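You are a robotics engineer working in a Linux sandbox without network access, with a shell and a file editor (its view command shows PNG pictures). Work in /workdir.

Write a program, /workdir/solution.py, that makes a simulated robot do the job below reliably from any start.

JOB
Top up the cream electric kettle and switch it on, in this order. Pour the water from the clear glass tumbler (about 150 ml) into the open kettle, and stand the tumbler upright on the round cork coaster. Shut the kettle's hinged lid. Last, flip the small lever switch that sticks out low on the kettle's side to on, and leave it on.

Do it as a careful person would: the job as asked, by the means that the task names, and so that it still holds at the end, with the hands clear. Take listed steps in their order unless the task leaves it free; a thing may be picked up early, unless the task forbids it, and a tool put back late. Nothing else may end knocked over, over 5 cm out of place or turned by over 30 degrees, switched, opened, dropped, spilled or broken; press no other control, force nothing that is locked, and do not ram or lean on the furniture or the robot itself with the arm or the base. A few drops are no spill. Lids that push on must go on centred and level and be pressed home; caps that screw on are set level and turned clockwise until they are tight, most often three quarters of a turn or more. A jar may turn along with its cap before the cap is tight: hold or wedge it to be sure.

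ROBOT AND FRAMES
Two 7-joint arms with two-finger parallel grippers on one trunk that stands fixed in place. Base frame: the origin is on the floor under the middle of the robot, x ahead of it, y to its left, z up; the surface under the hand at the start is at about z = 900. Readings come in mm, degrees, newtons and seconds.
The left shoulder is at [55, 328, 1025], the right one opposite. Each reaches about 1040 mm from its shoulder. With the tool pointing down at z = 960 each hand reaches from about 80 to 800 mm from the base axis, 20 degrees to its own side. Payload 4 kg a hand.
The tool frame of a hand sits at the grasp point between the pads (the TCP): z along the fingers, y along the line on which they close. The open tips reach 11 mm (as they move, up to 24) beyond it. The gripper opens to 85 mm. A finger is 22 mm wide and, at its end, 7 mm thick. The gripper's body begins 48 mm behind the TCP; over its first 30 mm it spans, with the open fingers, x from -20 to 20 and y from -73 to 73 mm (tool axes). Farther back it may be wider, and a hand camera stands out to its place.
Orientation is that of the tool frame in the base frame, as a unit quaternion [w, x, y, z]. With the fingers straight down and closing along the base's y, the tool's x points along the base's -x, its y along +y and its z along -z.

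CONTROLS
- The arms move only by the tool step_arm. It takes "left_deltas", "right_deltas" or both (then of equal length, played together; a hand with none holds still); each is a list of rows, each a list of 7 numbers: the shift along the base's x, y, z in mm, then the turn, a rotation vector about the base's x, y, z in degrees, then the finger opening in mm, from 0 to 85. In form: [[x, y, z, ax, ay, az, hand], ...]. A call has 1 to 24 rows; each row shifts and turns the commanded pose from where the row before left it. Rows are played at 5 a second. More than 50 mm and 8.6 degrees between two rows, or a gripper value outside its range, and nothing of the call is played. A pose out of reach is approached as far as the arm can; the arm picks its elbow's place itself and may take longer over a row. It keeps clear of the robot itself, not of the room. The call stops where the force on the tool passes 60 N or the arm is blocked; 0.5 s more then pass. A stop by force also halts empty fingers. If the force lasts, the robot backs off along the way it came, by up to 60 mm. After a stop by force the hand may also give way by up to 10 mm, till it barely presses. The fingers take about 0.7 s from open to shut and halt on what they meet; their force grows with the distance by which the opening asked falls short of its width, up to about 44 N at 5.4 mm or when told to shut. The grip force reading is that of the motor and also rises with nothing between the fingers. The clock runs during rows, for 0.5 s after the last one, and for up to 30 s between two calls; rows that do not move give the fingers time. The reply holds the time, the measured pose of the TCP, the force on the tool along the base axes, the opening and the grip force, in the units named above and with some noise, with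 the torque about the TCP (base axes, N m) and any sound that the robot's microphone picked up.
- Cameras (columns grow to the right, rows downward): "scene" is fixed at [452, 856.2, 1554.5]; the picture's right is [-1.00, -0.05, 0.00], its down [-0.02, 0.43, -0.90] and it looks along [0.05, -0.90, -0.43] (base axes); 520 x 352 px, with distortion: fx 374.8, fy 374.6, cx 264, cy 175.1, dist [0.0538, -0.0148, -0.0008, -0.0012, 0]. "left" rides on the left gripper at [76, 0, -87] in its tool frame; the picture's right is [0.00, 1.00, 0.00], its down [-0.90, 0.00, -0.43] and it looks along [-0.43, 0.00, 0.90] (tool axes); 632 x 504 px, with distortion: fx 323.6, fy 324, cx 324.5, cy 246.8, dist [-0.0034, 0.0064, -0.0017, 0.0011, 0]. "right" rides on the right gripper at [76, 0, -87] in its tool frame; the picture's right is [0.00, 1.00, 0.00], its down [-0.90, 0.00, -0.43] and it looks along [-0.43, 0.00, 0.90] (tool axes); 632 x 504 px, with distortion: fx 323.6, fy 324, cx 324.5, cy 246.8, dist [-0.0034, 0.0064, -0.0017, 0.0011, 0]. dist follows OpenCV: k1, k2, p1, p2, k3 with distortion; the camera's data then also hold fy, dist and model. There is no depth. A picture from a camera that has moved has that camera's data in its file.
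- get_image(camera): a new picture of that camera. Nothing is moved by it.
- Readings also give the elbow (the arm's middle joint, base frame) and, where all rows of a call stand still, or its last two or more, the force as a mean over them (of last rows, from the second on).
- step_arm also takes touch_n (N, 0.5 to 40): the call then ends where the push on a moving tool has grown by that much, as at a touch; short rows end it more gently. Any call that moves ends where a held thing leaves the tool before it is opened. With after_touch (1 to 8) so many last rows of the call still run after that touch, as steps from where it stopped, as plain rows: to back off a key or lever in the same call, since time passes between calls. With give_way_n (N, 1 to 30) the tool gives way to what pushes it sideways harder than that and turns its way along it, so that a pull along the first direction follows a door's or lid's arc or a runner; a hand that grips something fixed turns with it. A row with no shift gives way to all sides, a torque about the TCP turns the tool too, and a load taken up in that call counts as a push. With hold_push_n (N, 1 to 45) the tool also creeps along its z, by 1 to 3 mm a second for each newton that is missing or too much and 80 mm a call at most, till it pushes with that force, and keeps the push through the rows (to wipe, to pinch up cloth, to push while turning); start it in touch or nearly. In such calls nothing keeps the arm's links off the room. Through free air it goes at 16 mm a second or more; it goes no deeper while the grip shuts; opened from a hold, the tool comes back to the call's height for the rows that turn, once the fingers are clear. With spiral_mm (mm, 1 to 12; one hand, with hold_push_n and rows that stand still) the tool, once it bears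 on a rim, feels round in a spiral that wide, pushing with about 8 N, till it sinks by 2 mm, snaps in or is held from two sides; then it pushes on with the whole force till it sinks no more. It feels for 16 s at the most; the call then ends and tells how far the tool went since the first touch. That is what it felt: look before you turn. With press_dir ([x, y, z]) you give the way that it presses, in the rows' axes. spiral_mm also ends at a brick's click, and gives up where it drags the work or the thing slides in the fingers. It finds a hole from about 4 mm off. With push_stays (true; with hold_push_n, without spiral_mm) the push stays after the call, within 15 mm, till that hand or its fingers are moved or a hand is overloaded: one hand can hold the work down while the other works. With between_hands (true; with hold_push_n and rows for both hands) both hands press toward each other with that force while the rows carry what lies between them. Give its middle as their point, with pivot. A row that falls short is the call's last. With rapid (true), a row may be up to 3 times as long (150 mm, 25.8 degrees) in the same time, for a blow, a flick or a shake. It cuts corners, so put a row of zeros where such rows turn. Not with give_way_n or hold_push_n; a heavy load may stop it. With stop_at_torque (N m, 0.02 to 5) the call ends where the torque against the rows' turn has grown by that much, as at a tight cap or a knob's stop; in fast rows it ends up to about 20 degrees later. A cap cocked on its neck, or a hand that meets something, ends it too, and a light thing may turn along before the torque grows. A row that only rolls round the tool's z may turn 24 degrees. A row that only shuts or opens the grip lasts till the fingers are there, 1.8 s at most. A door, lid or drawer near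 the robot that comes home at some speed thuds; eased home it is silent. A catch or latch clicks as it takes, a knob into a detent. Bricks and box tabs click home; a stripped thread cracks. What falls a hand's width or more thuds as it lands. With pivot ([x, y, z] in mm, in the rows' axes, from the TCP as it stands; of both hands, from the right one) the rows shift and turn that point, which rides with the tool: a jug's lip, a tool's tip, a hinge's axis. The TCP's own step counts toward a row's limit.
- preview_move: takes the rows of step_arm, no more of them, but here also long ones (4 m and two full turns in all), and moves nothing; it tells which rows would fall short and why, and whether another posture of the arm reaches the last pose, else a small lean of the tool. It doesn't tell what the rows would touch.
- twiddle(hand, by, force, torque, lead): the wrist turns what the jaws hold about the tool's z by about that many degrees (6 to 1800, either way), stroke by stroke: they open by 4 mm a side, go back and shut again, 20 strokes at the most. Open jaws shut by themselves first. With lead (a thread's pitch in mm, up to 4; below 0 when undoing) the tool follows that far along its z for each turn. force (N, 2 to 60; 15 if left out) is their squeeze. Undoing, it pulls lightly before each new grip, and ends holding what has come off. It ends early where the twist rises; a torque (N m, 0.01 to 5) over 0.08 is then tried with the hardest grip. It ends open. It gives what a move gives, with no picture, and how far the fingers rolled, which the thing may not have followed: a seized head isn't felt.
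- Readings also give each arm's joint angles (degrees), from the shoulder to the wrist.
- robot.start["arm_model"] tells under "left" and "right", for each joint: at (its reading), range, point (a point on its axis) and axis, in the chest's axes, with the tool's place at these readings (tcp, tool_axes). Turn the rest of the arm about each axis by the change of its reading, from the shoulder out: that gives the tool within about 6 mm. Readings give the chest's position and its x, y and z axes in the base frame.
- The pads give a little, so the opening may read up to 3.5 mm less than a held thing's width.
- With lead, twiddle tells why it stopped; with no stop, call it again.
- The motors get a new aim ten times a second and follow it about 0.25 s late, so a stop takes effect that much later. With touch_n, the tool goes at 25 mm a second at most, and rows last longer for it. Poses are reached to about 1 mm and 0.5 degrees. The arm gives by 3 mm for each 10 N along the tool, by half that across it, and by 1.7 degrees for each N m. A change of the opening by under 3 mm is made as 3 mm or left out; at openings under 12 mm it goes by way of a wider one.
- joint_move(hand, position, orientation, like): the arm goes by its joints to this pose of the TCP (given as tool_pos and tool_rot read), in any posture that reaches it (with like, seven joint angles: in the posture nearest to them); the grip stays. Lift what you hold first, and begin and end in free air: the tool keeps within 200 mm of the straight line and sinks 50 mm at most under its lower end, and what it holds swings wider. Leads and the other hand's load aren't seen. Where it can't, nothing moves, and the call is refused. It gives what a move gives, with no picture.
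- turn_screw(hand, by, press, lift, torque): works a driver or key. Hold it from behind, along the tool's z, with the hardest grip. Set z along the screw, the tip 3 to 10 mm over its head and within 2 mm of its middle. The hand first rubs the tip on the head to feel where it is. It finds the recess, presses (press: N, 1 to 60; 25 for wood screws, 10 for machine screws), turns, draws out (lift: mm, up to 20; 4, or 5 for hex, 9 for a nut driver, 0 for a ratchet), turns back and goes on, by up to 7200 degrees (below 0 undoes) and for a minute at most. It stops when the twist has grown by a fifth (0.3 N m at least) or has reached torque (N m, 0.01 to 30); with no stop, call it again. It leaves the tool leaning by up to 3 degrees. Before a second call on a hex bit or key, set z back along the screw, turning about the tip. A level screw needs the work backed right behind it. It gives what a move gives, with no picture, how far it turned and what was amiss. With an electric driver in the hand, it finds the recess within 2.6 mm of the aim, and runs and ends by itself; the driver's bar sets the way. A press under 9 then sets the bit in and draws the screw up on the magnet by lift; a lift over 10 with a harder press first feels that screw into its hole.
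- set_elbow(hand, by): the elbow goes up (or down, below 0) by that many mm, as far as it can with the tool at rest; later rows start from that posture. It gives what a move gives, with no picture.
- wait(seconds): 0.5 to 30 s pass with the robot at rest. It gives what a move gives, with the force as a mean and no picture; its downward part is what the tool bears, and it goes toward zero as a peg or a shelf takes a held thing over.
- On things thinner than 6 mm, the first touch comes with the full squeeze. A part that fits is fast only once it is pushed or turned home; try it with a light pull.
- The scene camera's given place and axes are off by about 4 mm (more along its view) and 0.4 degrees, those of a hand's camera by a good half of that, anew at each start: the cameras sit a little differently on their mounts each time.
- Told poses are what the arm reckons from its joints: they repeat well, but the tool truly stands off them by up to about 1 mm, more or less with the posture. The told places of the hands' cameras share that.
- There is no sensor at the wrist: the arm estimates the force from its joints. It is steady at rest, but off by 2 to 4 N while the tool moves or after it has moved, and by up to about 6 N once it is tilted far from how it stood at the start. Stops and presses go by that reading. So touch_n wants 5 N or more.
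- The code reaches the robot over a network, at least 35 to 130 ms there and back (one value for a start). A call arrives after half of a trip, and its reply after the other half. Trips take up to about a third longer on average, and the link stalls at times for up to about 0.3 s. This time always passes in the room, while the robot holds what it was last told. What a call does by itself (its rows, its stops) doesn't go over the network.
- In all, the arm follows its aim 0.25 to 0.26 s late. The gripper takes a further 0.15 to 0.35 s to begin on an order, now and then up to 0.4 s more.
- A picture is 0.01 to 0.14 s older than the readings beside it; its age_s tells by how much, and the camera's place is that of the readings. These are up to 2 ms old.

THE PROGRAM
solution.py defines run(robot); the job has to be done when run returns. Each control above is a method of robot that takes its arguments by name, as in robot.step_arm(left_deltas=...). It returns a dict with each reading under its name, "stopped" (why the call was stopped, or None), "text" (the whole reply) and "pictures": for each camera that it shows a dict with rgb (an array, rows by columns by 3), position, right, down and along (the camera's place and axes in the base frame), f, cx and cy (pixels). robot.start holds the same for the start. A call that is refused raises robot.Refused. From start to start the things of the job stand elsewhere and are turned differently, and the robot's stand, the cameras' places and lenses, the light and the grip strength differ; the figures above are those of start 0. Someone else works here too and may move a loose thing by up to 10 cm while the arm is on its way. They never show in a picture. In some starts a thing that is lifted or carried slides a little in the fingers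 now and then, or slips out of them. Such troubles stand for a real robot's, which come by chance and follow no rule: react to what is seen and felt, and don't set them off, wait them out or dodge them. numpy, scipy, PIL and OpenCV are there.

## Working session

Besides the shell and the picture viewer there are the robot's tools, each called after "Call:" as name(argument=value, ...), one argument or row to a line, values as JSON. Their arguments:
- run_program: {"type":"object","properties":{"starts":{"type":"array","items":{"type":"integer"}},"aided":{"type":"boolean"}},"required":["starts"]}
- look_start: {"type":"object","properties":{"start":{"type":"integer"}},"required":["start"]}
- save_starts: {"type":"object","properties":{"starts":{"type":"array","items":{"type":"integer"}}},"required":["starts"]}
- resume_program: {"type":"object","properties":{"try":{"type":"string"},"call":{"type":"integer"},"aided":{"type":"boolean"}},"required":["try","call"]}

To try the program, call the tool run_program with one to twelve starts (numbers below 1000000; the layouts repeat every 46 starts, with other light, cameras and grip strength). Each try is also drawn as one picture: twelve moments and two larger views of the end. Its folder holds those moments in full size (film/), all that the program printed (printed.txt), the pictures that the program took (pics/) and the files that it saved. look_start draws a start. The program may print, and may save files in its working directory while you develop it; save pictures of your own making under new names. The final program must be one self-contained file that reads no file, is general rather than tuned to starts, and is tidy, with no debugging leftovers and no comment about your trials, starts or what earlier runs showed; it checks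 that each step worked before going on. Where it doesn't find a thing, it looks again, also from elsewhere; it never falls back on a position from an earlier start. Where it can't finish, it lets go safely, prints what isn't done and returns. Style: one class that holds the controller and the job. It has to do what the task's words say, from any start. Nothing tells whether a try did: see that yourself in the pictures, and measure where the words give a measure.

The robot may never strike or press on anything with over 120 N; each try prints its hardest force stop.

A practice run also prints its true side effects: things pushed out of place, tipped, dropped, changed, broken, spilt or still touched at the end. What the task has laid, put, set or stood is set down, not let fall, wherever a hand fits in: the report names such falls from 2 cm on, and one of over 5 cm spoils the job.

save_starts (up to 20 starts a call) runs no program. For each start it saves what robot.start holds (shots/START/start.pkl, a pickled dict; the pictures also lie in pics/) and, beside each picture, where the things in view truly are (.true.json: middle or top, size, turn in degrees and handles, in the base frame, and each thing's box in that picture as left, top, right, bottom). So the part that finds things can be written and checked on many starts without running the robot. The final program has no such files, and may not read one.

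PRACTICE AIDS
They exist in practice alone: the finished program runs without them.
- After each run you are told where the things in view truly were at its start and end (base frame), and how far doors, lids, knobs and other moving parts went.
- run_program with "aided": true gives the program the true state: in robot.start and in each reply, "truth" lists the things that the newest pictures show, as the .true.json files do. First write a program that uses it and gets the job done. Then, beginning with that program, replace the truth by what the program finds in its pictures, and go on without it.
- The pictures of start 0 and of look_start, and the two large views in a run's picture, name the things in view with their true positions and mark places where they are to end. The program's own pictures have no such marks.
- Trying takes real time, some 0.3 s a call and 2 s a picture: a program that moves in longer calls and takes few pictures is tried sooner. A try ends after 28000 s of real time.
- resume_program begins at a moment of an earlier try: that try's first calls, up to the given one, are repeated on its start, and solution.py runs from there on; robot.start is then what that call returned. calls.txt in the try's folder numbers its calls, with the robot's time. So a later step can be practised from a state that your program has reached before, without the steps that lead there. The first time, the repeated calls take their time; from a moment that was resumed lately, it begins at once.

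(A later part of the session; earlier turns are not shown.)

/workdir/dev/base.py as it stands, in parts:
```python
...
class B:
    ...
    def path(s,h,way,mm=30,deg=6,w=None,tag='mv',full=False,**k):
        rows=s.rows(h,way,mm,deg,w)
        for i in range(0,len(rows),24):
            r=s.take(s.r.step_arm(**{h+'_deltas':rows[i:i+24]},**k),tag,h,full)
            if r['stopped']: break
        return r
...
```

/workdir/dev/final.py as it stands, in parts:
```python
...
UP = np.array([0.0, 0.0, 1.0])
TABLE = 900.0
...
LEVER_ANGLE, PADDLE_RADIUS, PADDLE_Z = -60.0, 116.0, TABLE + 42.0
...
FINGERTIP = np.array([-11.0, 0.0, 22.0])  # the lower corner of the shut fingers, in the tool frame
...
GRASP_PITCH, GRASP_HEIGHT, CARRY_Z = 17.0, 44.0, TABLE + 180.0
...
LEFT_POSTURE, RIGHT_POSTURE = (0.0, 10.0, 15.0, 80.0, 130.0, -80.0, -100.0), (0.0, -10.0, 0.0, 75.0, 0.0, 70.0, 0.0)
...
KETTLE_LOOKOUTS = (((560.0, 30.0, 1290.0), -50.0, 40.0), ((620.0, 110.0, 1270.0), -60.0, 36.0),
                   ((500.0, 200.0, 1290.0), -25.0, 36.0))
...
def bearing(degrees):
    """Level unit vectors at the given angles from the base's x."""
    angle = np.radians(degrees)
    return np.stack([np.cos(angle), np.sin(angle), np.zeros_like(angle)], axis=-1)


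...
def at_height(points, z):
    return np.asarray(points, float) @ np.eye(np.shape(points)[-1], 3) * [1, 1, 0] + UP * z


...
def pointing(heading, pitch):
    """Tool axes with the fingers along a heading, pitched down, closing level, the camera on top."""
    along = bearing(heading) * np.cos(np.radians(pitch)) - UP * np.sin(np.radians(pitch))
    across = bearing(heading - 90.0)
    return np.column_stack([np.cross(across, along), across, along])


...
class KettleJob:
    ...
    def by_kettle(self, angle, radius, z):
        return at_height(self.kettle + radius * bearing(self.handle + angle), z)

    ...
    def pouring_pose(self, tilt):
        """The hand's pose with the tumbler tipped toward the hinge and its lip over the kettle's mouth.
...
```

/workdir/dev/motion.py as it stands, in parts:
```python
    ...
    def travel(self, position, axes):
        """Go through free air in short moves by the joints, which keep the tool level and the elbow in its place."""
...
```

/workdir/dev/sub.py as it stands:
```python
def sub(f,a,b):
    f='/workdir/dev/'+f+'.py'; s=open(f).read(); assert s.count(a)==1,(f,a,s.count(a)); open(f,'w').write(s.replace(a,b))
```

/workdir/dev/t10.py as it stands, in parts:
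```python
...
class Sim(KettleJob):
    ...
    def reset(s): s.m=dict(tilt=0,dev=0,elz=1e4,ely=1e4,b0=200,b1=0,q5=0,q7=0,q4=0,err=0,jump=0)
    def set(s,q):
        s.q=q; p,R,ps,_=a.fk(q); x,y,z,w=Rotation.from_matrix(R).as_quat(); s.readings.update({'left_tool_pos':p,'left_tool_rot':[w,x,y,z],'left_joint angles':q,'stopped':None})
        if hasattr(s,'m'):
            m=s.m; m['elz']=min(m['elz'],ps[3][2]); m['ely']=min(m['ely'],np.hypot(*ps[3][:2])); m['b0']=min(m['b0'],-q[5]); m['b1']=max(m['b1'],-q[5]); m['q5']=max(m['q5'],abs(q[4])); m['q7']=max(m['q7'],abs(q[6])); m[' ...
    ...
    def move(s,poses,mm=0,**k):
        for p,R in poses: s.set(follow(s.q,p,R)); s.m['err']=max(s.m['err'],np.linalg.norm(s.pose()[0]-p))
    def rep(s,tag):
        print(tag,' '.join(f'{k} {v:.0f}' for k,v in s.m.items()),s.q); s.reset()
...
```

```bash
cd /workdir; cat dev/vision.py
```

```text
    # ---------------------------------------------------------------- pictures

    def look(self, camera="left"):
        """A new picture with its smoothed log colours, in which differences don't depend on the exposure."""
        picture = self.robot.get_image(camera=camera)["pictures"][camera]
        smooth = cv2.GaussianBlur(picture["rgb"].astype(np.float32), (0, 0), 0.7)
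        return dict(picture, log=np.log(smooth + 10.0))

    @staticmethod
    def project(view, points):
        """The columns and rows at which points of the base frame show."""
        axes = np.array([view["right"], view["down"], view["along"]], np.float32)
        local = (points - view["position"]).astype(np.float32) @ axes.T
        depth = np.maximum(local[..., 2], 1.0)
        x, y = np.clip(local[..., 0] / depth, -1.5, 1.5), np.clip(local[..., 1] / depth, -1.5, 1.5)
        k1, k2, p1, p2, k3 = (float(k) for k in view.get("dist", np.zeros(5)))
        r2 = x * x + y * y
        gain = 1 + r2 * (k1 + r2 * (k2 + r2 * k3))
        u = float(view["f"]) * (x * gain + 2 * p1 * x * y + p2 * (r2 + 2 * x * x)) + float(view["cx"])
        v = float(view.get("fy", view["f"])) * (y * gain + p1 * (r2 + 2 * y * y) + 2 * p2 * x * y) + float(view["cy"])
        return u, v

    def sample(self, view, points):
        """The log colours at which points show; NaN where they are out of the picture or hidden."""
        u, v = (pixels.reshape(-1, points.shape[-2]) for pixels in self.project(view, points))
        return cv2.remap(view["log"], u, v, cv2.INTER_LINEAR, borderValue=(np.nan,) * 3).reshape(points.shape)

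    def hiding(self, view, *bodies):
        """The picture without what is seen at or through convex bodies, each given by points."""
        hidden = np.zeros(view["log"].shape[:2], np.uint8)
        for points in bodies:
            pixels = np.column_stack(self.project(view, points)).round().astype(np.int32)
            cv2.fillConvexPoly(hidden, cv2.convexHull(pixels), 1)
        return dict(view, log=np.where(hidden[..., None], np.float32(np.nan), view["log"]))

    def without_fingers(self, view):
        """The picture without the hand's own open fingers and body."""
        position, axes = self.pose()
        finger = np.array([[x, y, z] for x in (-14.0, 14.0) for y, z in ((40.0, 13.0), (54.0, 13.0), (80.0, -45.0), (25.0, -45.0))])
        palm = np.array([[x, y, -45.0] for x in (-40.0, 24.0) for y in (-80.0, 80.0)])
        return self.hiding(view, *(position + body @ axes.T for body in (finger, finger * [1.0, -1.0, 1.0], palm)))

    @staticmethod
    def sideways(view, points, tangents):
        """Unit steps that cross an outline squarely as the camera sees it."""
        return unit(np.cross(tangents, points - view["position"]))

    @staticmethod
    def squash(contrast, scale):
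        """Contrast brought into -1..1, so that no single bright spot decides; unseen points count as 0."""
        return np.nan_to_num(np.tanh(contrast / scale))

    def top_view(self, view, z, step=1.0):
        """The searched area as if seen from straight above, sharp at height z, in pixels of so many mm."""
        grid = np.stack(np.meshgrid(*map(np.arange, AREA_LOW, AREA_HIGH, [step, step]), indexing="ij"), axis=-1)
        return self.sample(view, at_height(grid, z))

    def wood(self, view):
        """The log colour of the table's top in a picture."""
        return np.nanmedian(self.top_view(view, TABLE, 10.0), axis=(0, 1))

    def is_pale(self, view, colours):
        return np.mean(colours - self.wood(view), axis=-1) > 0.7

    @staticmethod
    def round_every_pixel(image, radii, response):
        """For each pixel as a centre, the mean all round it of response(the image at each radius)."""
        total, directions = 0.0, bearing(np.arange(0.0, 360.0, 10.0))
        for dx, dy, _ in directions:
            shifts = [np.float32([[1, 0, -radius * dy], [0, 1, -radius * dx]]) for radius in radii]
            total += response(*(cv2.warpAffine(image, shift, image.shape[1::-1], borderValue=(np.nan,) * 3) for shift in shifts))
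        return total / len(directions)

    @staticmethod
    def peaks(scores, count):
        """The places of the highest separate peaks of a map of the searched area."""
        rows, columns = np.nonzero(scores == cv2.dilate(scores, np.ones((25, 25), np.uint8)))
        best = np.argsort(-scores[rows, columns])[:count]
        return AREA_LOW + np.column_stack([rows[best], columns[best]])

    # ---------------------------------------------------------------- the tumbler in a picture

    def rim_line(self, inner, middle, outer):
        """How far a strip lies below both its sides in any of the rim's cues."""
        return np.maximum(self.squash(np.max(np.minimum(inner, outer) - middle, axis=-1), 0.12), 0.0)

    def rim_score(self, view, centres, axes):
        """How well circles of the tumbler's size, given by centre and axis, lie on its rim in the picture."""
        first = unit(np.cross(axes, view["right"]))
        angles = np.radians(np.arange(0.0, 360.0, 7.5))[:, None]
        spokes = np.cos(angles) * first[..., None, :] + np.sin(angles) * np.cross(axes, first)[..., None, :]
        points = centres[:, None] + GLASS_RADIUS * spokes
        half_width = 1.7 + np.linalg.norm(centres[0] - view["position"]) / 300.0
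        step = half_width * self.sideways(view, points, np.cross(axes[..., None, :], spokes))
        return self.rim_line(*(self.sample(view, points + side * step) @ RIM_CUES for side in (-1, 0, 1))).mean(axis=1)

    def fit_standing_glass(self, view, near, reach):
        """The foot of an upright tumbler within reach of a place, and its score."""
        span = np.array([reach, reach, 3.0])
        foot, score = maximise(lambda feet: self.rim_score(view, feet + UP * GLASS_HEIGHT, UP),
                               near - span, near + span, 400 + int(10 * reach ** 2))
        return at_height(foot, near[2]), score

    def glass_peaks(self, view):
        """The places in a picture that look most like a standing tumbler; cups and the like are pale inside."""
        image = self.top_view(view, TABLE + GLASS_HEIGHT)
        rims = self.round_every_pixel(image @ RIM_CUES, GLASS_RADIUS + np.array([-3.0, 0.0, 3.0]), self.rim_line)
        pale = cv2.blur(self.is_pale(view, image).astype(np.float32), (55, 55))
        return at_height(self.peaks(rims * (1.0 - 0.7 * pale), 3), TABLE)

    @staticmethod
    def in_hand(grips):
        """The middle of the held tumbler's rim and its axis, in the tool frame.

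        A grip is how far the rim lies above, ahead of and beside the grasp point, and how far the tumbler leans back.
        """
        above, ahead, aside, lean = np.moveaxis(np.asarray(grips)[..., None], -2, 0)
        pitch = np.radians(GRASP_PITCH + lean)
        axis = np.cos(pitch) * [1.0, 0.0, 0.0] - np.sin(pitch) * [0.0, 0.0, 1.0]
        return above * axis + ahead * np.cross(axis, [0.0, 1.0, 0.0]) + aside * [0.0, 1.0, 0.0], axis

    def fit_held_glass(self, view, near, reach, count):
        """The grip, within reach of a given one, that fits the picture best, and its score."""
        position, axes = self.pose()

        def score(grips):
            rims, axis = self.in_hand(grips)
            return self.rim_score(view, position + rims @ axes.T, axis @ axes.T)

        return maximise(score, near - reach, near + reach, count)

    @staticmethod
    def glass_body(foot):
        """Points round an upright tumbler, with a little to spare."""
        spokes = bearing(np.arange(0.0, 360.0, 15.0))
        return np.vstack([foot + spokes * (GLASS_FOOT_RADIUS + 3.0), foot + UP * GLASS_HEIGHT + spokes * (GLASS_RADIUS + 3.0)])

    # ---------------------------------------------------------------- the coaster in a picture

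    def fit_coaster(self, view, near, reach):
        """The middle of a disc of light cork of the coaster's size near a place, and its score."""
        spokes = bearing(np.arange(0.0, 360.0, 5.0))

        def outline(middles):
            middles = at_height(middles, COASTER_TOP - 1.0)[:, None]
            inner, outer = (self.sample(view, middles + spokes * (COASTER_RADIUS + side))[..., 0] for side in (-2.5, 2.5))
            return self.squash(inner - outer, 0.6).sum(axis=1) / np.maximum(np.isfinite(inner - outer).sum(axis=1), 24)

        middle, score = maximise(outline, near[:2] - reach, near[:2] + reach, 300 + int(reach ** 2))
        middle = at_height(middle, COASTER_TOP)
        face = self.sample(view, middle + np.arange(10.0, COASTER_RADIUS - 2.0, 3.0)[:, None, None] * spokes)
        face = face[np.isfinite(face[..., 0])]
        if len(face) < 30:
            return middle, 0.0
        columns = view["log"].shape[1]
        grey = np.log(view["rgb"][-12:, 2 * columns // 5:3 * columns // 5].mean(axis=(0, 1)) + 3.0)  # the gripper's body
        red, _, blue = np.median(face, axis=0) - grey
        self.dbg = (round(score, 2), round(float(red - blue), 2), round(float(red), 2))
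        return middle, score * float(np.clip((red - blue - 0.1) / 0.15, 0.0, 1.0))

    def spot_coaster(self, view):
        """The middle of the likeliest coaster anywhere in the picture, and its score."""
        image = np.ascontiguousarray(self.top_view(view, COASTER_TOP)[..., 0])
        scores = self.round_every_pixel(image, COASTER_RADIUS + np.array([-3.0, 3.0]),
                                        lambda inner, outer: self.squash(inner - outer, 0.6))
        return max((self.fit_coaster(view, peak, 4.0) for peak in self.peaks(scores, 6)), key=lambda fit: fit[1])

    # ---------------------------------------------------------------- the kettle in a picture

    @staticmethod
    def on_body(places, angles, heights, outward=0.0):
        """Points on the wall of kettles that stand at the given places."""
        heights = np.broadcast_to(heights, np.broadcast_shapes(np.shape(angles), np.shape(heights)))[..., None]
        radii = MOUTH_RADIUS + BODY_TAPER * (MOUTH_Z - heights) + outward
        return at_height(places[:, :2], 0.0)[:, None] + bearing(angles) * radii + UP * heights

    def lighter(self, view, light, dark):
        """For each guess, how much lighter the picture is at the first points than at the second."""
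        return self.squash((self.sample(view, light) - self.sample(view, dark))[..., :2].mean(axis=-1), 0.8)

    def body_score(self, view, places, gap):
        """How well the cream body's foot, rim and flanks show at the places, probed at a gap either side."""
        to_camera = view["position"] - at_height(places[:, :2], 0.0)
        facing = bearing_of(to_camera)[:, None]
        front = facing + np.linspace(-55.0, 55.0, 16)
        foot = self.lighter(view, self.on_body(places, front, BODY_FOOT_Z + 2.0 * gap),
                            self.on_body(places, front, BODY_FOOT_Z - gap, 0.5 * gap))
        rim = self.lighter(view, self.on_body(places, front, MOUTH_Z - 5.0 - 1.5 * gap),
                           self.on_body(places, front, MOUTH_Z, -4.0 - gap))
        heights = np.tile(np.linspace(BODY_FOOT_Z + 15.0, MOUTH_Z - 25.0, 10), 2)
        apex_radius = MOUTH_RADIUS + BODY_TAPER * (MOUTH_Z - view["position"][2])
        graze = np.degrees(np.arccos(np.clip(apex_radius / np.hypot(*to_camera.T[:2]), -1.0, 1.0)))
        edges = facing + graze[:, None] * np.repeat([-1.0, 1.0], 10)
        flanks = self.lighter(view, self.on_body(places, edges, heights, -gap), self.on_body(places, edges, heights, gap))
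        return np.hstack([foot, rim, flanks]).mean(axis=1)

    def heading_score(self, view, poses):
        """How well the dark gauge window and the handle show for guesses of x, y and the handle's bearing."""
        yaws = poses[:, 2:]
        heights = np.linspace(GAUGE_Z[0] + 5.0, GAUGE_Z[1] - 5.0, 10)
        gauge = 0.0
        for angle, inward in zip(GAUGE_ANGLES, (1.0, -1.5)):
            light, dark = (self.on_body(poses, yaws + angle + side * inward, heights) for side in (-2.0, 1.0))
            faces_camera = np.sum((view["position"] - dark) * bearing(yaws + angle), axis=-1) > 20.0
            gauge += (self.lighter(view, light, dark) * faces_camera).mean(axis=1)
        spine = (at_height(poses[:, :2], 0.0)[:, None] + HANDLE_RADIUS * bearing(yaws)
                 + UP * np.linspace(*HANDLE_Z, 8)[:, None])
        across = self.sideways(view, spine, UP)
        handle = sum(self.lighter(view, spine + side * (HANDLE_HALF_WIDTH + 4.0) * across,
                                  spine + side * (HANDLE_HALF_WIDTH - 3.0) * across).mean(axis=1) for side in (-1, 1))
        return (2.0 * gauge + handle) / 6.0

    def fit_kettle(self, view, low, high):
        """The kettle's axis within a box, its handle's bearing, and the scores of the two."""
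        place, _ = maximise(lambda places: self.body_score(view, places, 7.0), low, high, 12000)
        place, body = maximise(lambda places: self.body_score(view, places, 2.5), place - 10.0, place + 10.0, 400)
        yaw, heading = maximise(lambda yaws: self.heading_score(view, np.hstack([np.tile(place, (len(yaws), 1)), yaws])),
                                [-180.0], [180.0], 1000)
        return at_height(place, 0.0), float(yaw[0]), body, heading

    def lamp_is_lit(self, view):
        """Whether a small bright dot shows on the dark paddle of the switch."""
        steps = np.arange(-8.0, 8.5, 1.0)
        centres = self.by_kettle(LEVER_ANGLE, LAMP_RADIUS, LAMP_Z) + at_height(np.dstack(np.meshgrid(steps, steps)), 0.0)
        spokes = bearing(np.arange(0.0, 360.0, 45.0))
        dot, ring = (self.sample(view, centres[..., None, :] + radius * spokes)[..., 2] for radius in (1.5, 6.5))
        return bool(np.any(dot.min(axis=-1) - ring.max(axis=-1) > 0.35))
```

```bash
cd /workdir; cat dev/job.py
```

```text
    # ---------------------------------------------------------------- finding things

    def look_from(self, lookout):
        position, heading, pitch = lookout
        self.travel(position, pointing(heading, pitch))
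        return self.look()

    def survey(self):
        """Look the table over and find all that the job needs."""
        self.unfold()
        for lookout in TABLE_LOOKOUTS[:3]:
            self.table_views.append(self.without_fingers(self.look_from(lookout)))
        self.find_coaster(self.table_views)
        self.table_views.append(self.without_fingers(self.find_kettle()))
        self.find_glass(self.table_views)
        disc = self.coaster + (COASTER_RADIUS + 6.0) * bearing(np.arange(0.0, 360.0, 15.0))
        self.table_views = [self.hiding(view, self.glass_body(self.glass), disc) for view in self.table_views]

    def find_kettle(self):
        """Find where the kettle stands and how it is turned; give the picture that showed it."""
        for lookout in KETTLE_LOOKOUTS:
            view = self.look_from(lookout)
            place, handle, body_score, handle_score = self.fit_kettle(view, KETTLE_AREA_LOW, KETTLE_AREA_HIGH)
            if body_score > 0.45 and handle_score > 0.3:
                self.kettle, self.handle = place, handle
                self.kettle_from_right = self.fit_kettle(self.look("right"), place[:2] - 12.0, place[:2] + 12.0)
                return view
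        raise RuntimeError("the kettle isn't found")

    def kettle_has_moved(self):
        """Whether the right camera now sees the kettle somewhere else; if so, its place is brought up to date."""
        before, _, score_before, _ = self.kettle_from_right
        now = place, _, score, _ = self.fit_kettle(self.look("right"), before[:2] - 120.0, before[:2] + 120.0)
        if apart(place, before) < 10.0 or score < 0.8 * score_before:
            return False
        self.kettle, self.kettle_from_right = self.kettle + place - before, now
        return True

    def find_coaster(self, views):
        """Find the coaster in the given pictures, or else from the lookouts."""
        middle, score = max(map(self.spot_coaster, views), key=lambda fit: fit[1])
        for lookout in TABLE_LOOKOUTS:
            if score < 0.55:
                middle, score = self.spot_coaster(self.look_from(lookout))
        if score < 0.55:
            raise RuntimeError("the coaster isn't found")
        self.coaster = middle

    def find_glass(self, views, ruled_out=()):
        """Take the likeliest place of the tumbler in the given pictures, with more from the lookouts while in doubt."""
        views, lookouts = list(views), list(TABLE_LOOKOUTS)
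        places = [place for view in views for place in self.glass_peaks(view)]
        while True:
            rated = [self.rate_glass(views, place) for place in places
                     if apart(place, self.kettle) > 170.0 and all(apart(place, wrong) > 15.0 for wrong in ruled_out)]
            foot, evidence = max(rated, key=lambda rating: rating[1], default=(None, 0.0))
            if evidence > 0.3 or not lookouts:
                break
            views.append(self.look_from(lookouts.pop(0)))
            places.extend(self.glass_peaks(views[-1]))
        if evidence < 0.1:
            raise RuntimeError("the tumbler isn't found standing on the table")
        self.glass = foot

    def rate_glass(self, views, place):
        """The best foot of a tumbler near a place, and how much the pictures together speak for it."""
        fits = [self.fit_standing_glass(view, self.floor_at(place), 6.0) for view in views]
        foot = max(fits, key=lambda fit: fit[1])[0]
        inside = foot + GLASS_HEIGHT * UP + np.arange(8.0, 30.0, 4.0)[:, None, None] * bearing(np.arange(0.0, 360.0, 20.0))
        pale = [self.is_pale(view, self.sample(view, inside)).mean() for view in views]
        return foot, sum(max(score - 0.3, 0.0) for _, score in fits) - 0.3 * sum(share ** 2 for share in pale)

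    def floor_at(self, place):
        return at_height(place, COASTER_TOP if apart(place, self.coaster) < COASTER_RADIUS else TABLE)

    def by_kettle(self, angle, radius, z):
        return at_height(self.kettle + radius * bearing(self.handle + angle), z)

    # ---------------------------------------------------------------- choosing the way to a place

    def easy_heading(self, place):
        """The heading in which the hand lies best at a place: the nearer the shoulder, the more to the right."""
        reach = at_height(place - self.shoulder, 0.0)
        offset = np.interp(np.linalg.norm(reach), [200.0, 400.0, 600.0, 750.0], [80.0, 53.0, 30.0, 16.0])
        return float(bearing_of(reach) - offset)

    def cluttered(self, points):
        """Where something other than the brown table showed in all survey pictures; glare shifts from one to the next."""
        rises = np.array([self.sample(view, points)[..., 2] - self.wood(view)[2] for view in self.table_views])
        return (np.fmin.reduce(rises) > 0.7) & (np.isfinite(rises).sum(axis=0) > 1)

    def clear_heading(self, place):
        """The heading, near the easy one, in which the hand keeps best clear of what stands round a place."""
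        easy = self.easy_heading(place)
        headings = easy + np.arange(-15.0, 66.0, 2.5)
        back, aside = (grid.ravel() for grid in np.meshgrid(np.arange(-20.0, 260.0, 5.0), np.arange(-100.0, 101.0, 5.0)))
        depth = np.clip((np.interp(back, *HAND_OUTLINE) + 25.0 - np.abs(aside)) / 25.0, 0.0, 1.5)
        points = at_height(place, TABLE + 50.0) - back[:, None] * bearing(headings)[:, None] \
            + aside[:, None] * bearing(headings + 90.0)[:, None]
        cramped = apart(place - WRIST_BACK * bearing(headings), self.shoulder) < 300.0
        costs = self.cluttered(points) @ depth ** 2 + 0.15 * np.abs(headings - easy) + 1000.0 * cramped
        return float(headings[np.argmin(costs)])

    def turn_over(self, place, heading):
        """Where a heading is far from the easy one, pass over the place in the easy one; the wrist turns freely there."""
        easy = self.easy_heading(place)
        if abs(heading - easy) > 15.0:
            self.travel(at_height(place, CARRY_Z), pointing(easy, GRASP_PITCH))

    # ---------------------------------------------------------------- handling the tumbler

    def is_holding(self):
        return self.opening == SHUT and 62.0 < self.readings["left_width"] < 82.0

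    def pick_up(self):
        """Take the tumbler and lift it to carrying height, seeking it anew whenever it isn't where it was."""
        missed = []
        for _ in range(6):
            if self.close_in() and self.take_hold():
                return
            missed.append(self.glass)
            self.find_glass([self.look()], [place for place in missed if sum(apart(place, np.array(missed)) < 15.0) > 1])
        raise RuntimeError("the tumbler can't be picked up")

    def close_in(self):
        """Bring the open fingers round the tumbler, looking at each stage; back away if it isn't there."""
        heading = self.clear_heading(self.glass)
        axes = pointing(heading, GRASP_PITCH)
        self.turn_over(self.glass, heading)
        for stage, (back, up) in enumerate(APPROACH):
            pose = self.glass + (GRASP_HEIGHT + up) * UP - back * bearing(heading), axes
            if stage == 0:
                self.travel(*pose)
            elif not self.play([pose], 20.0 if stage == 1 else 8.0, **({"touch_n": 9.0} if stage > 1 else {})):
                break
            foot, score = self.fit_standing_glass(self.look(), self.glass, 14.0 if stage == 0 else 7.0)
            if score < 0.5 or not self.is_at(*pose):
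                break
            self.glass = foot
        else:
            return True
        self.back_away(APPROACH[:stage])
        return False

    def back_away(self, stages=APPROACH[:-1]):
        """Leave the tumbler's place the way the hand came."""
        position, axes = self.pose()
        ahead = unit(at_height(axes[:, 2], 0.0))
        back_now, up_now = APPROACH[len(stages)]
        if stages:
            self.move([(position + (back_now - back) * ahead + (up - up_now) * UP, axes) for back, up in stages[::-1]], 15.0)

    def take_hold(self):
        """Shut the fingers, note how the tumbler sits in them and lift it; let go again if it doesn't come along."""
        self.set_fingers(SHUT)
        position, axes = self.pose()
        heading = float(bearing_of(axes[:, 2]))
        if self.is_holding():
            ahead = (self.glass - position) @ bearing(heading)
            self.grip = np.array([self.glass[2] + GLASS_HEIGHT - position[2], ahead, 0.0, 0.0])
            self.grip_seen, _ = self.fit_held_glass(self.look(), self.grip, np.array([6.0, 5.0, 4.0, 3.0]), 3000)
            self.grip_width = self.readings["left_width"]
            lifted = self.play([(position + 20.0 * UP, axes)], 7.0) and self.play([(at_height(position, CARRY_Z), axes)], 20.0)
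            if lifted and self.is_holding():
                self.turn_over(position, heading)
                return True
        self.let_go()
        return False

    def check_grip(self):
        """Make sure that the tumbler is still held and see if it has slid, which its taper shows in the width."""
        if not self.is_holding():
            raise RuntimeError("the tumbler has slipped out of the fingers")
        view = self.look()
        _, unmoved_score = self.fit_held_glass(view, self.grip_seen, np.array([1.5, 1.5, 1.0, 1.5]), 200)
        slide = np.array([(self.grip_width - self.readings["left_width"]) / WIDTH_PER_MM, 0.0, 0.0, 0.0])
        seen, score = self.fit_held_glass(view, self.grip_seen + slide, np.array([12.0, 14.0, 2.0, 16.0]), 12000)
        if score > max(unmoved_score + 0.12, 0.5):
            self.grip, self.grip_seen, self.grip_width = self.grip + seen - self.grip_seen, seen, self.readings["left_width"]

    def holding_pose(self, rim, axes):
        """The hand's pose that brings the middle of the tumbler's rim to a point."""
        return rim - axes @ self.in_hand(self.grip)[0], axes

    def standing_pose(self, foot, heading):
        """The hand's pose that holds the tumbler upright with its foot at a point."""
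        return self.holding_pose(foot + GLASS_HEIGHT * UP, pointing(heading, max(GRASP_PITCH + self.grip[3], 10.0)))

    def set_down(self, place, heading):
        """Lower the tumbler from just over a place till it stands, and let go of it."""
        self.check_grip()
        self.move([self.standing_pose(place + 18.0 * UP, heading)], 10.0)
        if not self.feel_down(self.standing_pose(place, heading)[0][2] - 14.0, 6.0):
            raise RuntimeError("the tumbler finds nothing to stand on")
        self.glass = place
        self.let_go()

    def let_go(self):
        self.set_fingers(OPEN)
        self.grip = None
        self.back_away()

    def put_back(self):
        """Stand the tumbler where it was taken from."""
        heading = self.clear_heading(self.glass)
        self.turn_over(self.glass, heading)
        self.travel(at_height(self.glass, CARRY_Z), pointing(heading, GRASP_PITCH))
        self.set_down(self.glass, heading)

    def with_tumbler(self, attempt):
        """Make attempts with the tumbler in hand till one works, taking it up again whenever it has left the hand."""
        for _ in range(4):
            if not self.is_holding():
                self.pick_up()
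            try:
                if attempt():
                    return
            except RuntimeError:
                if self.grip is None or self.is_holding():
                    raise
                self.grip = None
                self.leave_kettle()
                self.set_fingers(OPEN)
                self.find_glass([self.look()])
        raise RuntimeError("it didn't work at several attempts")

    # ---------------------------------------------------------------- pouring

    def pouring_pose(self, tilt):
        """The hand's pose with the tumbler tipped toward the hinge and its lip over the kettle's mouth.

        The lip sinks as the tumbler's foot rises, and the hand veers to keep its camera clear of the open lid.
        """
        toward = self.handle + np.interp(tilt, [55.0, 90.0, 118.0], [2.0, -20.0, -26.0])
        height = np.interp(tilt, [0.0, 30.0, 45.0, 60.0, 90.0, 118.0], [112.0, 100.0, 86.0, 70.0, 50.0, 42.0])
        lip = at_height(self.kettle, MOUTH_Z + height) - 18.0 * bearing(toward) + 6.0 * bearing(toward - 90.0)
        tipped = turn(bearing(toward + 90.0), tilt)
        return self.holding_pose(lip - GLASS_RADIUS * tipped @ bearing(toward), tipped @ pointing(toward + 88.0, GRASP_PITCH))

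    def leave_kettle(self):
        """Where the hand is by the kettle, draw it back to where there is room, level again."""
        position, axes = self.pose()
        if apart(position, self.kettle) < 250.0:
            level = pointing(self.handle + 90.0, GRASP_PITCH)
            self.move([(position + 25.0 * UP - 150.0 * bearing(self.handle + 90.0), axes)], 25.0)
            self.move([(self.pose()[0], level)])
            self.travel(self.by_kettle(-76.0, 320.0, TABLE + 230.0), level)

    def pour(self):
        """Empty the held tumbler into the kettle; tell whether it came to that."""
        level = pointing(self.handle + 90.0, GRASP_PITCH)
        self.travel(self.by_kettle(-76.0, 320.0, TABLE + 230.0), level)
        self.check_grip()
        self.travel(self.pouring_pose(0.0)[0] + 20.0 * UP - 150.0 * bearing(self.handle + 90.0), level)
        self.check_grip()
        if not 14.0 < self.grip[0] < 66.0 or abs(self.grip[1]) > 13.0 or abs(self.grip[3]) > 15.0:
            self.leave_kettle()
            self.put_back()
            return False
        self.kettle_has_moved()
        self.move([self.pouring_pose(0.0)])
        if self.kettle_has_moved():
            self.move([self.pouring_pose(0.0)])
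        for tilts in (np.arange(5.0, 41.0, 5.0), np.arange(42.0, 81.0, 2.0), np.arange(83.0, 119.0, 2.9)):
            self.check_grip()
            self.move([self.pouring_pose(tilt) for tilt in tilts], 8.0)
        self.note(self.robot.wait(seconds=2.0))
        self.check_grip()
        self.move([self.pouring_pose(tilt) for tilt in np.arange(112.0, -1.0, -7.0)], 30.0)
        self.leave_kettle()
        return True

    # ---------------------------------------------------------------- the coaster

    def stand_on_coaster(self):
        """Set the held tumbler on the coaster; tell whether it is then seen to stand there."""
        easy = self.easy_heading(self.coaster)
        self.travel(at_height(self.coaster, CARRY_Z + 30.0) - 110.0 * bearing(easy), pointing(easy, 47.0))
        self.check_grip()
        view = self.look()
        middle, score = self.fit_coaster(view, self.coaster, 25.0)
        if score < 0.5:
            self.find_coaster([view])
            return False
        self.coaster = middle
        heading = self.clear_heading(middle)
        self.turn_over(middle, heading)
        self.travel(at_height(middle, CARRY_Z), pointing(heading, GRASP_PITCH))
        self.check_grip()
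        self.move([self.standing_pose(middle + 40.0 * UP, heading)])
        self.set_down(middle, heading)
        return self.glass_is_on_coaster()

    def glass_is_on_coaster(self):
        view = self.look()
        self.glass, glass_score = self.fit_standing_glass(view, self.glass, 14.0)
        if glass_score < 0.5:
            self.find_glass([view])
            view = self.look()
        view = self.hiding(view, self.glass_body(self.glass))
        self.coaster, coaster_score = self.fit_coaster(view, self.coaster, 25.0)
        if coaster_score < 0.4:
            self.find_coaster([view])
        self.glass = self.floor_at(self.glass)
        return apart(self.glass, self.coaster) < COASTER_RADIUS - GLASS_FOOT_RADIUS - 2.0

    # ---------------------------------------------------------------- lid and switch

    def shut_lid(self):
        """Tip the lid over with the shut fingers, follow it down and press it home; its height tells that it is shut."""
        for _ in range(3):
            self.find_kettle()
            self.set_fingers(SHUT)
            axes = pointing(self.handle + 95.0, 32.0)
            hinge = self.by_kettle(0.0, HINGE_RADIUS, HINGE_Z) + 28.0 * bearing(self.handle - 90.0) - 20.0 * axes[:, 2]
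            arc = [(hinge - 92.0 * turn(bearing(self.handle + 90.0), angle) @ bearing(self.handle), axes)
                   for angle in (110.0, *np.arange(107.0, 69.0, -2.5), *np.arange(60.0, 14.0, -9.0))]
            self.travel(arc[0][0] - 70.0 * axes[:, 2], axes)
            self.move(arc[:1], 25.0)
            shut_z = LID_TOP - (axes @ FINGERTIP)[2]
            is_shut = (self.play(arc[1:], 20.0, touch_n=18.0) and self.feel_down(shut_z - 20.0, 8.0)
                       and self.pose()[0][2] < shut_z + 4.0)
            self.move([(self.pose()[0] + 50.0 * UP - 50.0 * axes[:, 2], axes)], 25.0)
            if is_shut:
                return
        raise RuntimeError("the lid doesn't shut")

    def switch_on(self):
        """Press the lever's paddle down with the shut fingers till its lamp is lit."""
        for depth in (8.0, 11.0, 14.0):
            self.find_kettle()
            axes = pointing(self.handle + 98.0, 40.0)
            touch = self.by_kettle(LEVER_ANGLE, PADDLE_RADIUS, PADDLE_Z) - axes @ FINGERTIP
            ready = touch + 30.0 * UP - 90.0 * axes[:, 2]
            self.travel(at_height(ready, CARRY_Z + 40.0), axes)
            self.move([(ready, axes), (touch + 10.0 * UP, axes)])
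            self.play([(touch - depth * UP, axes)], 2.0, touch_n=13.0)
            self.move([(touch + 20.0 * UP, axes), (ready, axes)])
            is_on = self.lamp_is_lit(self.look())
            self.move([(at_height(ready, CARRY_Z + 40.0), axes)], 30.0)
            if is_on:
                return
        raise RuntimeError("the kettle's lamp stays dark")

    # ---------------------------------------------------------------- the job

    def withdraw(self):
        """Stand down a tumbler that is still held, and take the hand up and away from everything."""
        if self.is_holding():
            self.leave_kettle()
            self.put_back()
        position, axes = self.pose()
        if position[2] < CARRY_Z:
            self.move([(at_height(position, CARRY_Z) - 30.0 * unit(at_height(axes[:, 2], 0.0)), axes)])
        position, heading, pitch = KETTLE_LOOKOUTS[0]
        self.travel(position, pointing(heading, pitch))

    def run(self):
        steps = [("pour the water into the kettle", lambda: self.with_tumbler(self.pour)),
                 ("stand the tumbler on the coaster", lambda: self.with_tumbler(self.stand_on_coaster)),
                 ("shut the lid", self.shut_lid),
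                 ("switch the kettle on", self.switch_on)]
        try:
            self.survey()
            while steps:
                steps[0][1]()
                print("Done:", steps.pop(0)[0])
        except (RuntimeError, self.robot.Refused) as trouble:
            print(f"Stopped, as {trouble}. Not done:", "; ".join(name for name, _ in steps))
        try:
            self.withdraw()
        except (RuntimeError, self.robot.Refused) as trouble:
            print(f"The hand isn't withdrawn, as {trouble}.")
```

```bash
cd /workdir; cat dev/wrap.py; cat dev/rep.py; cat dev/build.py; cat dev/sub.py; cat dev/t10.py; ls runs
```

```text
import pickle, time, functools
np.set_printoptions(precision=0, suppress=True, linewidth=200)
class Spy:
    def __init__(s, r):
        s.r=r; s.start=r.start; s.Refused=r.Refused; s.n=0; s.truth=r.start.get('truth'); s.last={}; s.state=dict(r.start)
    def get(s,name,key='centre'):
        for t in s.truth or []:
            if t['name']==name and key in t: return t
    def __getattr__(s, name):
        def call(**k):
            s.n+=1
            try: r=getattr(s.r,name)(**k)
            except s.Refused as e:
                print(f'#{s.n} REFUSED',name,k.get('position'),e); raise
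            if r.get('truth'): s.truth=r['truth']
            if name=='get_image':
                c=k['camera']; p=dict(r['pictures'][c]); p['state']={a:b for a,b in s.state.items() if a not in('pictures','arm_model','truth')}; p['truth']=s.truth
                import inspect
                who=[f.function for f in inspect.stack()[2:6] if f.function not in('look','look_from','w')][0]
                pickle.dump(p,open(f'{s.n:03d}_{who}_{c}.pkl','wb'))
            else:
                s.state.update(r); h=k.get('hand','left'); T=s.get('tumbler'); tt=''
                if T:
                    w,x,y,z=s.state['left_tool_rot']; R=Rotation.from_quat([x,y,z,w]).as_matrix(); d=R.T@(np.array(T['centre'])-s.state['left_tool_pos'])
                    if np.linalg.norm(d)<60: tt=f" in{d} tilt{T['tilt']}"
                print(f"#{s.n} {name[:5]} t{r['t']:.0f} p{np.array(r[h+'_tool_pos'])} q{np.array(r[h+'_joint angles'])} F{np.array(r[h+'_contact_force'])} w{r[h+'_width']} e{r[h+'_elbow'][2]:.0f}{tt}",(r['stopped'] or '')[:150],r.get('heard') or '')
            for nm,key in(('tumbler','centre'),('coaster','top'),('electric kettle','centre')):
                t=s.get(nm,key)
                if t:
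                    p=np.array(t[key]); q=s.last.get(nm); s.last[nm]=p
                    if q is not None and np.linalg.norm(p-q)>8 and not(nm=='tumbler' and 60<s.state['left_width']<82): print(f'   !!MOVED {nm} {q}->{p} tilt {t.get("tilt")}')
            return r
        return call
def logged(name, fmt):
    f=getattr(KettleJob,name)
    def w(self,*a,**k):
        r=f(self,*a,**k)
        try: m=fmt(self,r,a)
        except Exception as e: m='? '+repr(e)
        if m: print('     ',name,m)
        return r
    setattr(KettleJob,name,w)
def err(J,p,name,key='centre'):
    t=J.robot.get(name,key); return np.round(p[:2]-t[key][:2],0) if t else p[:2]
def kerr(J,p):
    t=J.robot.get('kettle lid','pivot'); return (p-(np.array(t['pivot'])-62*bearing(-140.)))[:2] if t else p[:2]
import inspect
def caller(): return [f.function for f in inspect.stack()[3:5]]
logged('fit_standing_glass',lambda J,r,a:'' if {'rate_glass'}&set(caller()) else f"{err(J,r[0],'tumbler')} {r[1]:.2f}")
logged('rate_glass',lambda J,r,a:f"{err(J,r[0],'tumbler')} {r[1]:.2f}" if r[1]>.08 else '')
logged('fit_coaster',lambda J,r,a:'' if a[2]==4. else f"{err(J,r[0],'coaster','top')} {r[1]:.2f} {getattr(J,'dbg','')}")
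logged('spot_coaster',lambda J,r,a:f"{err(J,r[0],'coaster','top')} {r[1]:.2f}")
logged('fit_kettle',lambda J,r,a:f"{kerr(J,r[0])} {r[1]+140:.1f} {r[2]:.2f} {r[3]:.2f}")
logged('fit_held_glass',lambda J,r,a:f"{r[0]} {r[1]:.2f}")
logged('check_grip',lambda J,r,a:f"{J.grip}")
logged('clear_heading',lambda J,r,a:f"{a[0]} easy {J.easy_heading(a[0]):.0f} -> {r:.0f}")
logged('lamp_is_lit',lambda J,r,a:f"{r}")
def run(robot):
    t0=time.process_time(); KettleJob(Spy(robot)).run(); print('cpu',round(time.process_time()-t0)); print(' '*3000)
import sys,glob,re
for d in sorted(glob.glob(f'runs/{sys.argv[1]}_start*'),key=lambda s:int(s.split('start')[1])):
    L=open(d+'/printed.txt').read().split('\n'); o=[]
    def vals(k): return [l.strip()[len(k)+1:] for l in L if l.strip().startswith(k+' ')]
    print('==',d,'done',sum(l.startswith('Done') for l in L),[l for l in L if l.startswith('cpu')])
    for l in L:
        if re.search('REFUSED|MOVED|Stopped|withdrawn|Traceback|Error|thud|blocked',l) or ('stopped' in l and 'as much as was asked' not in l): print('   ',l[:220])
    sq=lambda s:re.sub(r'\s+',' ',s.replace('.]',']').replace('. ',' ').replace('[ ','['))
    print('  rate',sq(' '.join(dict.fromkeys(vals('rate_glass')))),'| glass',sq(' '.join(vals('fit_standing_glass'))))
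    print('  coaster',sq(' '.join(vals('spot_coaster'))),'|',sq(' '.join(re.sub(r'\(.*','',v) for v in vals('fit_coaster'))),'| head',sq(' '.join(v[v.index('easy')+5:] for v in vals('clear_heading'))))
    h=[float(v.split()[-1]) for v in vals('fit_held_glass')]; k=vals('fit_kettle')
    q=[[float(x) for x in re.search(r'q\[(.*?)\]',l).group(1).split()] for l in L[1:] if ' q[' in l]; e=[int(re.search(r' e(\d+)',l).group(1)) for l in L if ' q[' in l]
    print('  kettle',sq(' '.join(k[:2])),'| held min',min(h,default=0),'grips',sq(' '.join(dict.fromkeys(vals('check_grip')))),'| bend',-max(x[5] for x in q),-min(x[5] for x in q),'q5',max(abs(x[4]) for x in q),'q7',max(abs(x[6]) for x in q),'elbow',min(e),'lamp',vals('lamp_is_lit'))
import sys
s=open('dev/main.py').read()
s=s.replace('    #MOTION\n',open('dev/motion.py').read()).replace('    #VISION\n',open('dev/vision.py').read()+'\n').replace('    #JOB\n',open('dev/job.py').read())
open('dev/final.py','w').write(s)
if len(sys.argv)>1 and sys.argv[1]=='final': open('solution.py','w').write(s)
elif len(sys.argv)>1: open('solution.py','w').write(s+''.join(open(f'dev/{a}.py').read() for a in sys.argv[1:]))
def sub(f,a,b):
    f='/workdir/dev/'+f+'.py'; s=open(f).read(); assert s.count(a)==1,(f,a,s.count(a)); open(f,'w').write(s.replace(a,b))
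import sys,pickle,time,types; sys.path.insert(0,'dev')
exec(open('dev/final.py').read())
from kin import Arm
np.set_printoptions(precision=0,suppress=True,linewidth=220)
st=pickle.load(open('shots/0/start.pkl','rb')); a=Arm(st,'left')
def follow(q,p1,R1,n=12,lam=1e-3):
    q=np.array(q,float); p0,R0=a.fk(q)[:2]; rv=Rotation.from_matrix(R1@R0.T).as_rotvec()
    for t in np.linspace(0,1,n+1)[1:]:
        p=p0+(np.array(p1)-p0)*t; R=Rotation.from_rotvec(rv*t).as_matrix()@R0
        for it in range(4):
            x,Rx,ps,ax=a.fk(q); e=np.r_[(p-x)/300,Rotation.from_matrix(R@Rx.T).as_rotvec()]
            J=np.vstack([np.cross(ax,x-ps).T/300,ax.T])
            q=np.clip(q+np.degrees((J.T@np.linalg.solve(J@J.T+lam*np.eye(6),e))),a.rng[:,0],a.rng[:,1])
    return q
class Sim(KettleJob):
    def __init__(s):
        super().__init__(types.SimpleNamespace(start=st)); s.set(np.array(LEFT_POSTURE)); s.reset()
    def reset(s): s.m=dict(tilt=0,dev=0,elz=1e4,ely=1e4,b0=200,b1=0,q5=0,q7=0,q4=0,err=0,jump=0)
    def set(s,q):
        s.q=q; p,R,ps,_=a.fk(q); x,y,z,w=Rotation.from_matrix(R).as_quat(); s.readings.update({'left_tool_pos':p,'left_tool_rot':[w,x,y,z],'left_joint angles':q,'stopped':None})
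        if hasattr(s,'m'):
            m=s.m; m['elz']=min(m['elz'],ps[3][2]); m['ely']=min(m['ely'],np.hypot(*ps[3][:2])); m['b0']=min(m['b0'],-q[5]); m['b1']=max(m['b1'],-q[5]); m['q5']=max(m['q5'],abs(q[4])); m['q7']=max(m['q7'],abs(q[6])); m['q4']=max(m['q4'],q[3])
    def swing(s,h,p,R,like):
        p0,R0=s.pose(); m=s.m; m['jump']=max(m['jump'],np.abs(like-s.q).max())
        for t in (.3,.5,.7):
            x,Rx=a.fk(s.q+(like-s.q)*t)[:2]; Rl=Rotation.from_rotvec(turn_between(R0,R)*t,degrees=True).as_matrix()@R0
            m['dev']=max(m['dev'],np.linalg.norm(x-p0-(p-p0)*t)); m['tilt']=max(m['tilt'],np.linalg.norm(turn_between(Rl,Rx)[:2]))
        s.set(like); m['err']=max(m['err'],np.linalg.norm(s.pose()[0]-p)); return True
    def move(s,poses,mm=0,**k):
        for p,R in poses: s.set(follow(s.q,p,R)); s.m['err']=max(s.m['err'],np.linalg.norm(s.pose()[0]-p))
    def rep(s,tag):
        print(tag,' '.join(f'{k} {v:.0f}' for k,v in s.m.items()),s.q); s.reset()
if __name__=='__main__':
  J=Sim()
  for p,h,pi in TABLE_LOOKOUTS+KETTLE_LOOKOUTS: J.travel(p,pointing(h,pi)); J.rep(p)
  K=np.array([820,-170,0.]); hub=(K+320*bearing(144.)+UP*1130,pointing(-55,17))
  for x,y,dh in [(274,-370,0),(548,-370,0),(274,-100,0),(274,115,0),(548,115,0),(548,-70,0),(548,-70,55),(620,-70,55),(281,315,0),(454,315,0),(250,415,0),(400,-450,0)]:
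    g=np.array([x,y,944.]); h0=J.easy_heading(g); h=h0+dh; R=pointing(h,17); d=bearing(h)
    p,hh,pi=KETTLE_LOOKOUTS[0]; J.travel(p,pointing(hh,pi)); J.reset()
    J.turn_over(g,h); J.travel(g-72*d+136*UP,R); J.rep(f'{x},{y} h{h:.0f} to   ')
    J.move([(g-b*d+u*UP,R) for b,u in APPROACH]); J.move([(g+136*UP,R)]); J.travel(g+136*UP,pointing(h0,17)); J.travel(*hub); J.rep('               carry')
003_start3
004_start3
005_start3
006_start3
007_start13
007_start20
007_start26
007_start33
007_start4
007_start7
008_start13
008_start26
009_start0
009_start1
009_start2
009_start5
009_start6
009_start8
```

```bash
cd /workdir; cat > dev/t17.py <<'E'
import sys; sys.path.insert(0,'dev')
__name__='x'
exec(open('dev/t10.py').read())
J=Sim()
for K in [(770,-120),(770,-220),(820,-120),(820,-220)]:
  J.kettle=np.array([*K,0.]); J.handle=-140.
  for dh,pi in [(98,40),(85,40),(75,40),(85,50),(98,52),(98,30),(70,35)]:
    p,hh,pp=KETTLE_LOOKOUTS[0]; J.set(np.array(LEFT_POSTURE)); J.travel(p,pointing(hh,pp)); J.travel(p,pointing(hh,pp)); J.reset()
    axes=pointing(J.handle+dh,pi)
    touch = J.by_kettle(LEVER_ANGLE, PADDLE_RADIUS, PADDLE_Z) - axes @ FINGERTIP
    ready = touch + 30.0 * UP - 90.0 * axes[:, 2]
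    J.travel(at_height(ready, CARRY_Z + 40.0), axes)
    J.move([(ready, axes), (touch + 10.0 * UP, axes),(touch-10*UP,axes)]); J.rep(f'{K} {dh} {pi}')
  J.grip=np.array([48.,0,0,0])
  level = pointing(J.handle + 90.0, GRASP_PITCH)
  J.travel(J.by_kettle(-76.0, 320.0, TABLE + 230.0), level); J.reset()
  J.travel(J.pouring_pose(0.0)[0] + 20.0 * UP - 150.0 * bearing(J.handle + 90.0), level)
  J.move([J.pouring_pose(t) for t in np.arange(0,119,6.)]); J.rep(f'{K} pour')
E
python3 dev/t17.py
```

```text
(770, -120) 98 40 tilt 0 dev 4 elz 1356 ely 298 b0 -1 b1 41 q5 147 q7 140 q4 101 err 0 jump 17 [  18.   38.  -20.   95.  120.    1. -105.]
(770, -120) 85 40 tilt 0 dev 3 elz 1354 ely 321 b0 25 b1 48 q5 138 q7 126 q4 96 err 0 jump 16 [ 26.  38.   2.  91. 100. -25. -81.]
(770, -120) 75 40 tilt 0 dev 3 elz 1340 ely 327 b0 38 b1 54 q5 134 q7 119 q4 88 err 0 jump 21 [ 25.  41.   7.  85. 105. -38. -79.]
(770, -120) 85 50 tilt 0 dev 2 elz 1349 ely 318 b0 32 b1 54 q5 146 q7 135 q4 81 err 0 jump 10 [  31.   40.    7.   80.  134.  -32. -118.]
(770, -120) 98 52 tilt 0 dev 2 elz 1354 ely 298 b0 25 b1 50 q5 160 q7 156 q4 82 err 0 jump 9 [  36.   38.    8.   81.  152.  -25. -148.]
(770, -120) 98 30 tilt 3 dev 21 elz 1346 ely 280 b0 18 b1 34 q5 138 q7 130 q4 115 err 0 jump 48 [ 48.  40.  27. 105.  43. -33. -46.]
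(770, -120) 70 35 tilt 1 dev 5 elz 1328 ely 332 b0 46 b1 60 q5 128 q7 111 q4 89 err 0 jump 28 [ 22.  44.   8.  85.  97. -46. -67.]
(770, -120) pour tilt 0 dev 2 elz 1284 ely 340 b0 22 b1 60 q5 91 q7 91 q4 110 err 0 jump 22 [ 28.  52.  27.  61.  50. -60.  48.]
(770, -220) 98 40 tilt 0 dev 5 elz 1335 ely 267 b0 6 b1 39 q5 157 q7 159 q4 90 err 0 jump 19 [  40.   43.    2.   83.  150.   -6. -150.]
(770, -220) 85 40 tilt 0 dev 3 elz 1328 ely 297 b0 18 b1 45 q5 142 q7 134 q4 87 err 0 jump 13 [  34.   44.   -0.   80.  117.  -18. -104.]
(770, -220) 75 40 tilt 0 dev 3 elz 1315 ely 315 b0 33 b1 51 q5 137 q7 125 q4 81 err 0 jump 14 [ 33.  46.   6.  75. 112. -33. -94.]
(770, -220) 85 50 tilt 0 dev 4 elz 1315 ely 300 b0 33 b1 52 q5 150 q7 144 q4 72 err 0 jump 14 [  40.   46.    9.   67.  144.  -33. -136.]
(770, -220) 98 52 tilt 1 dev 4 elz 1315 ely 265 b0 32 b1 50 q5 161 q7 167 q4 72 err 0 jump 15 [  47.   46.   16.   67.  156.  -32. -162.]
(770, -220) 98 30 tilt 2 dev 19 elz 1312 ely 221 b0 12 b1 31 q5 144 q7 139 q4 105 err 0 jump 42 [ 60.  46.  34.  93.  44. -26. -59.]
(770, -220) 70 35 tilt 0 dev 4 elz 1306 ely 321 b0 39 b1 53 q5 130 q7 117 q4 83 err 0 jump 22 [ 31.  48.   8.  76.  99. -39. -78.]
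(770, -220) pour tilt 0 dev 5 elz 1256 ely 312 b0 9 b1 48 q5 100 q7 106 q4 106 err 0 jump 23 [ 33.  56.  24.  50.  50. -48.  46.]
(820, -120) 98 40 tilt 0 dev 4 elz 1341 ely 307 b0 9 b1 43 q5 145 q7 138 q4 93 err 0 jump 15 [  24.   41.   -6.   86.  121.   -9. -109.]
(820, -120) 85 40 tilt 0 dev 3 elz 1330 ely 324 b0 29 b1 50 q5 137 q7 126 q4 86 err 0 jump 14 [ 25.  43.   5.  81. 109. -29. -91.]
(820, -120) 75 40 tilt 0 dev 3 elz 1312 ely 333 b0 42 b1 58 q5 133 q7 119 q4 77 err 0 jump 21 [ 23.  47.   8.  74. 111. -42. -87.]
(820, -120) 85 50 tilt 0 dev 3 elz 1320 ely 322 b0 38 b1 57 q5 145 q7 134 q4 71 err 0 jump 13 [  29.   45.    9.   69.  136.  -38. -121.]
(820, -120) 98 52 tilt 0 dev 2 elz 1328 ely 313 b0 31 b1 52 q5 157 q7 154 q4 73 err 0 jump 12 [  34.   44.   10.   71.  151.  -31. -147.]
(820, -120) 98 30 tilt 2 dev 16 elz 1330 ely 303 b0 23 b1 36 q5 136 q7 128 q4 106 err 0 jump 40 [ 41.  43.  22.  96.  51. -30. -51.]
(820, -120) 70 35 tilt 1 dev 5 elz 1299 ely 339 b0 49 b1 63 q5 127 q7 112 q4 78 err 0 jump 28 [ 21.  49.   9.  74. 102. -49. -75.]
(820, -120) pour tilt 0 dev 3 elz 1246 ely 354 b0 20 b1 51 q5 97 q7 103 q4 102 err 0 jump 24 [ 18.  58.  11.  44.  64. -51.  43.]
(820, -220) 98 40 tilt 0 dev 4 elz 1311 ely 282 b0 12 b1 41 q5 152 q7 154 q4 82 err 0 jump 17 [  39.   47.    4.   73.  146.  -12. -144.]
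(820, -220) 85 40 tilt 0 dev 4 elz 1301 ely 312 b0 25 b1 47 q5 141 q7 133 q4 77 err 0 jump 14 [  34.   49.    5.   69.  122.  -25. -111.]
(820, -220) 75 40 tilt 0 dev 4 elz 1284 ely 321 b0 38 b1 54 q5 136 q7 125 q4 72 err 0 jump 16 [  31.   52.    8.   63.  117.  -38. -101.]
(820, -220) 85 50 tilt 0 dev 5 elz 1281 ely 311 b0 40 b1 58 q5 148 q7 144 q4 67 err 0 jump 18 [  37.   52.   11.   55.  144.  -40. -137.]
(820, -220) 98 52 tilt 0 dev 5 elz 1285 ely 300 b0 38 b1 55 q5 163 q7 167 q4 68 err 0 jump 18 [  42.   52.   12.   55.  160.  -38. -163.]
(820, -220) 98 30 tilt 2 dev 13 elz 1302 ely 266 b0 16 b1 33 q5 142 q7 137 q4 97 err 0 jump 35 [ 49.  48.  24.  84.  52. -21. -62.]
(820, -220) 70 35 tilt 0 dev 4 elz 1274 ely 327 b0 43 b1 57 q5 130 q7 117 q4 74 err 0 jump 22 [ 29.  54.   9.  64. 106. -43. -87.]
(820, -220) pour tilt 0 dev 4 elz 1196 ely 324 b0 15 b1 38 q5 109 q7 122 q4 97 err 0 jump 25 [ 20.  66. -12.  27.  88. -34.  36.]
```

```bash
cd /workdir; python3 - <<'E'
import sys; sys.path.insert(0,'dev')
from sub import sub
sub('job','axes = pointing(self.handle + 98.0, 40.0)','axes = pointing(self.handle + 82.0, 40.0)')
sub('vision','''        self.dbg = (round(score, 2), round(float(red - blue), 2), round(float(red), 2))
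''','')
E
python3 dev/build.py wrap
```

```text
(no output)
```

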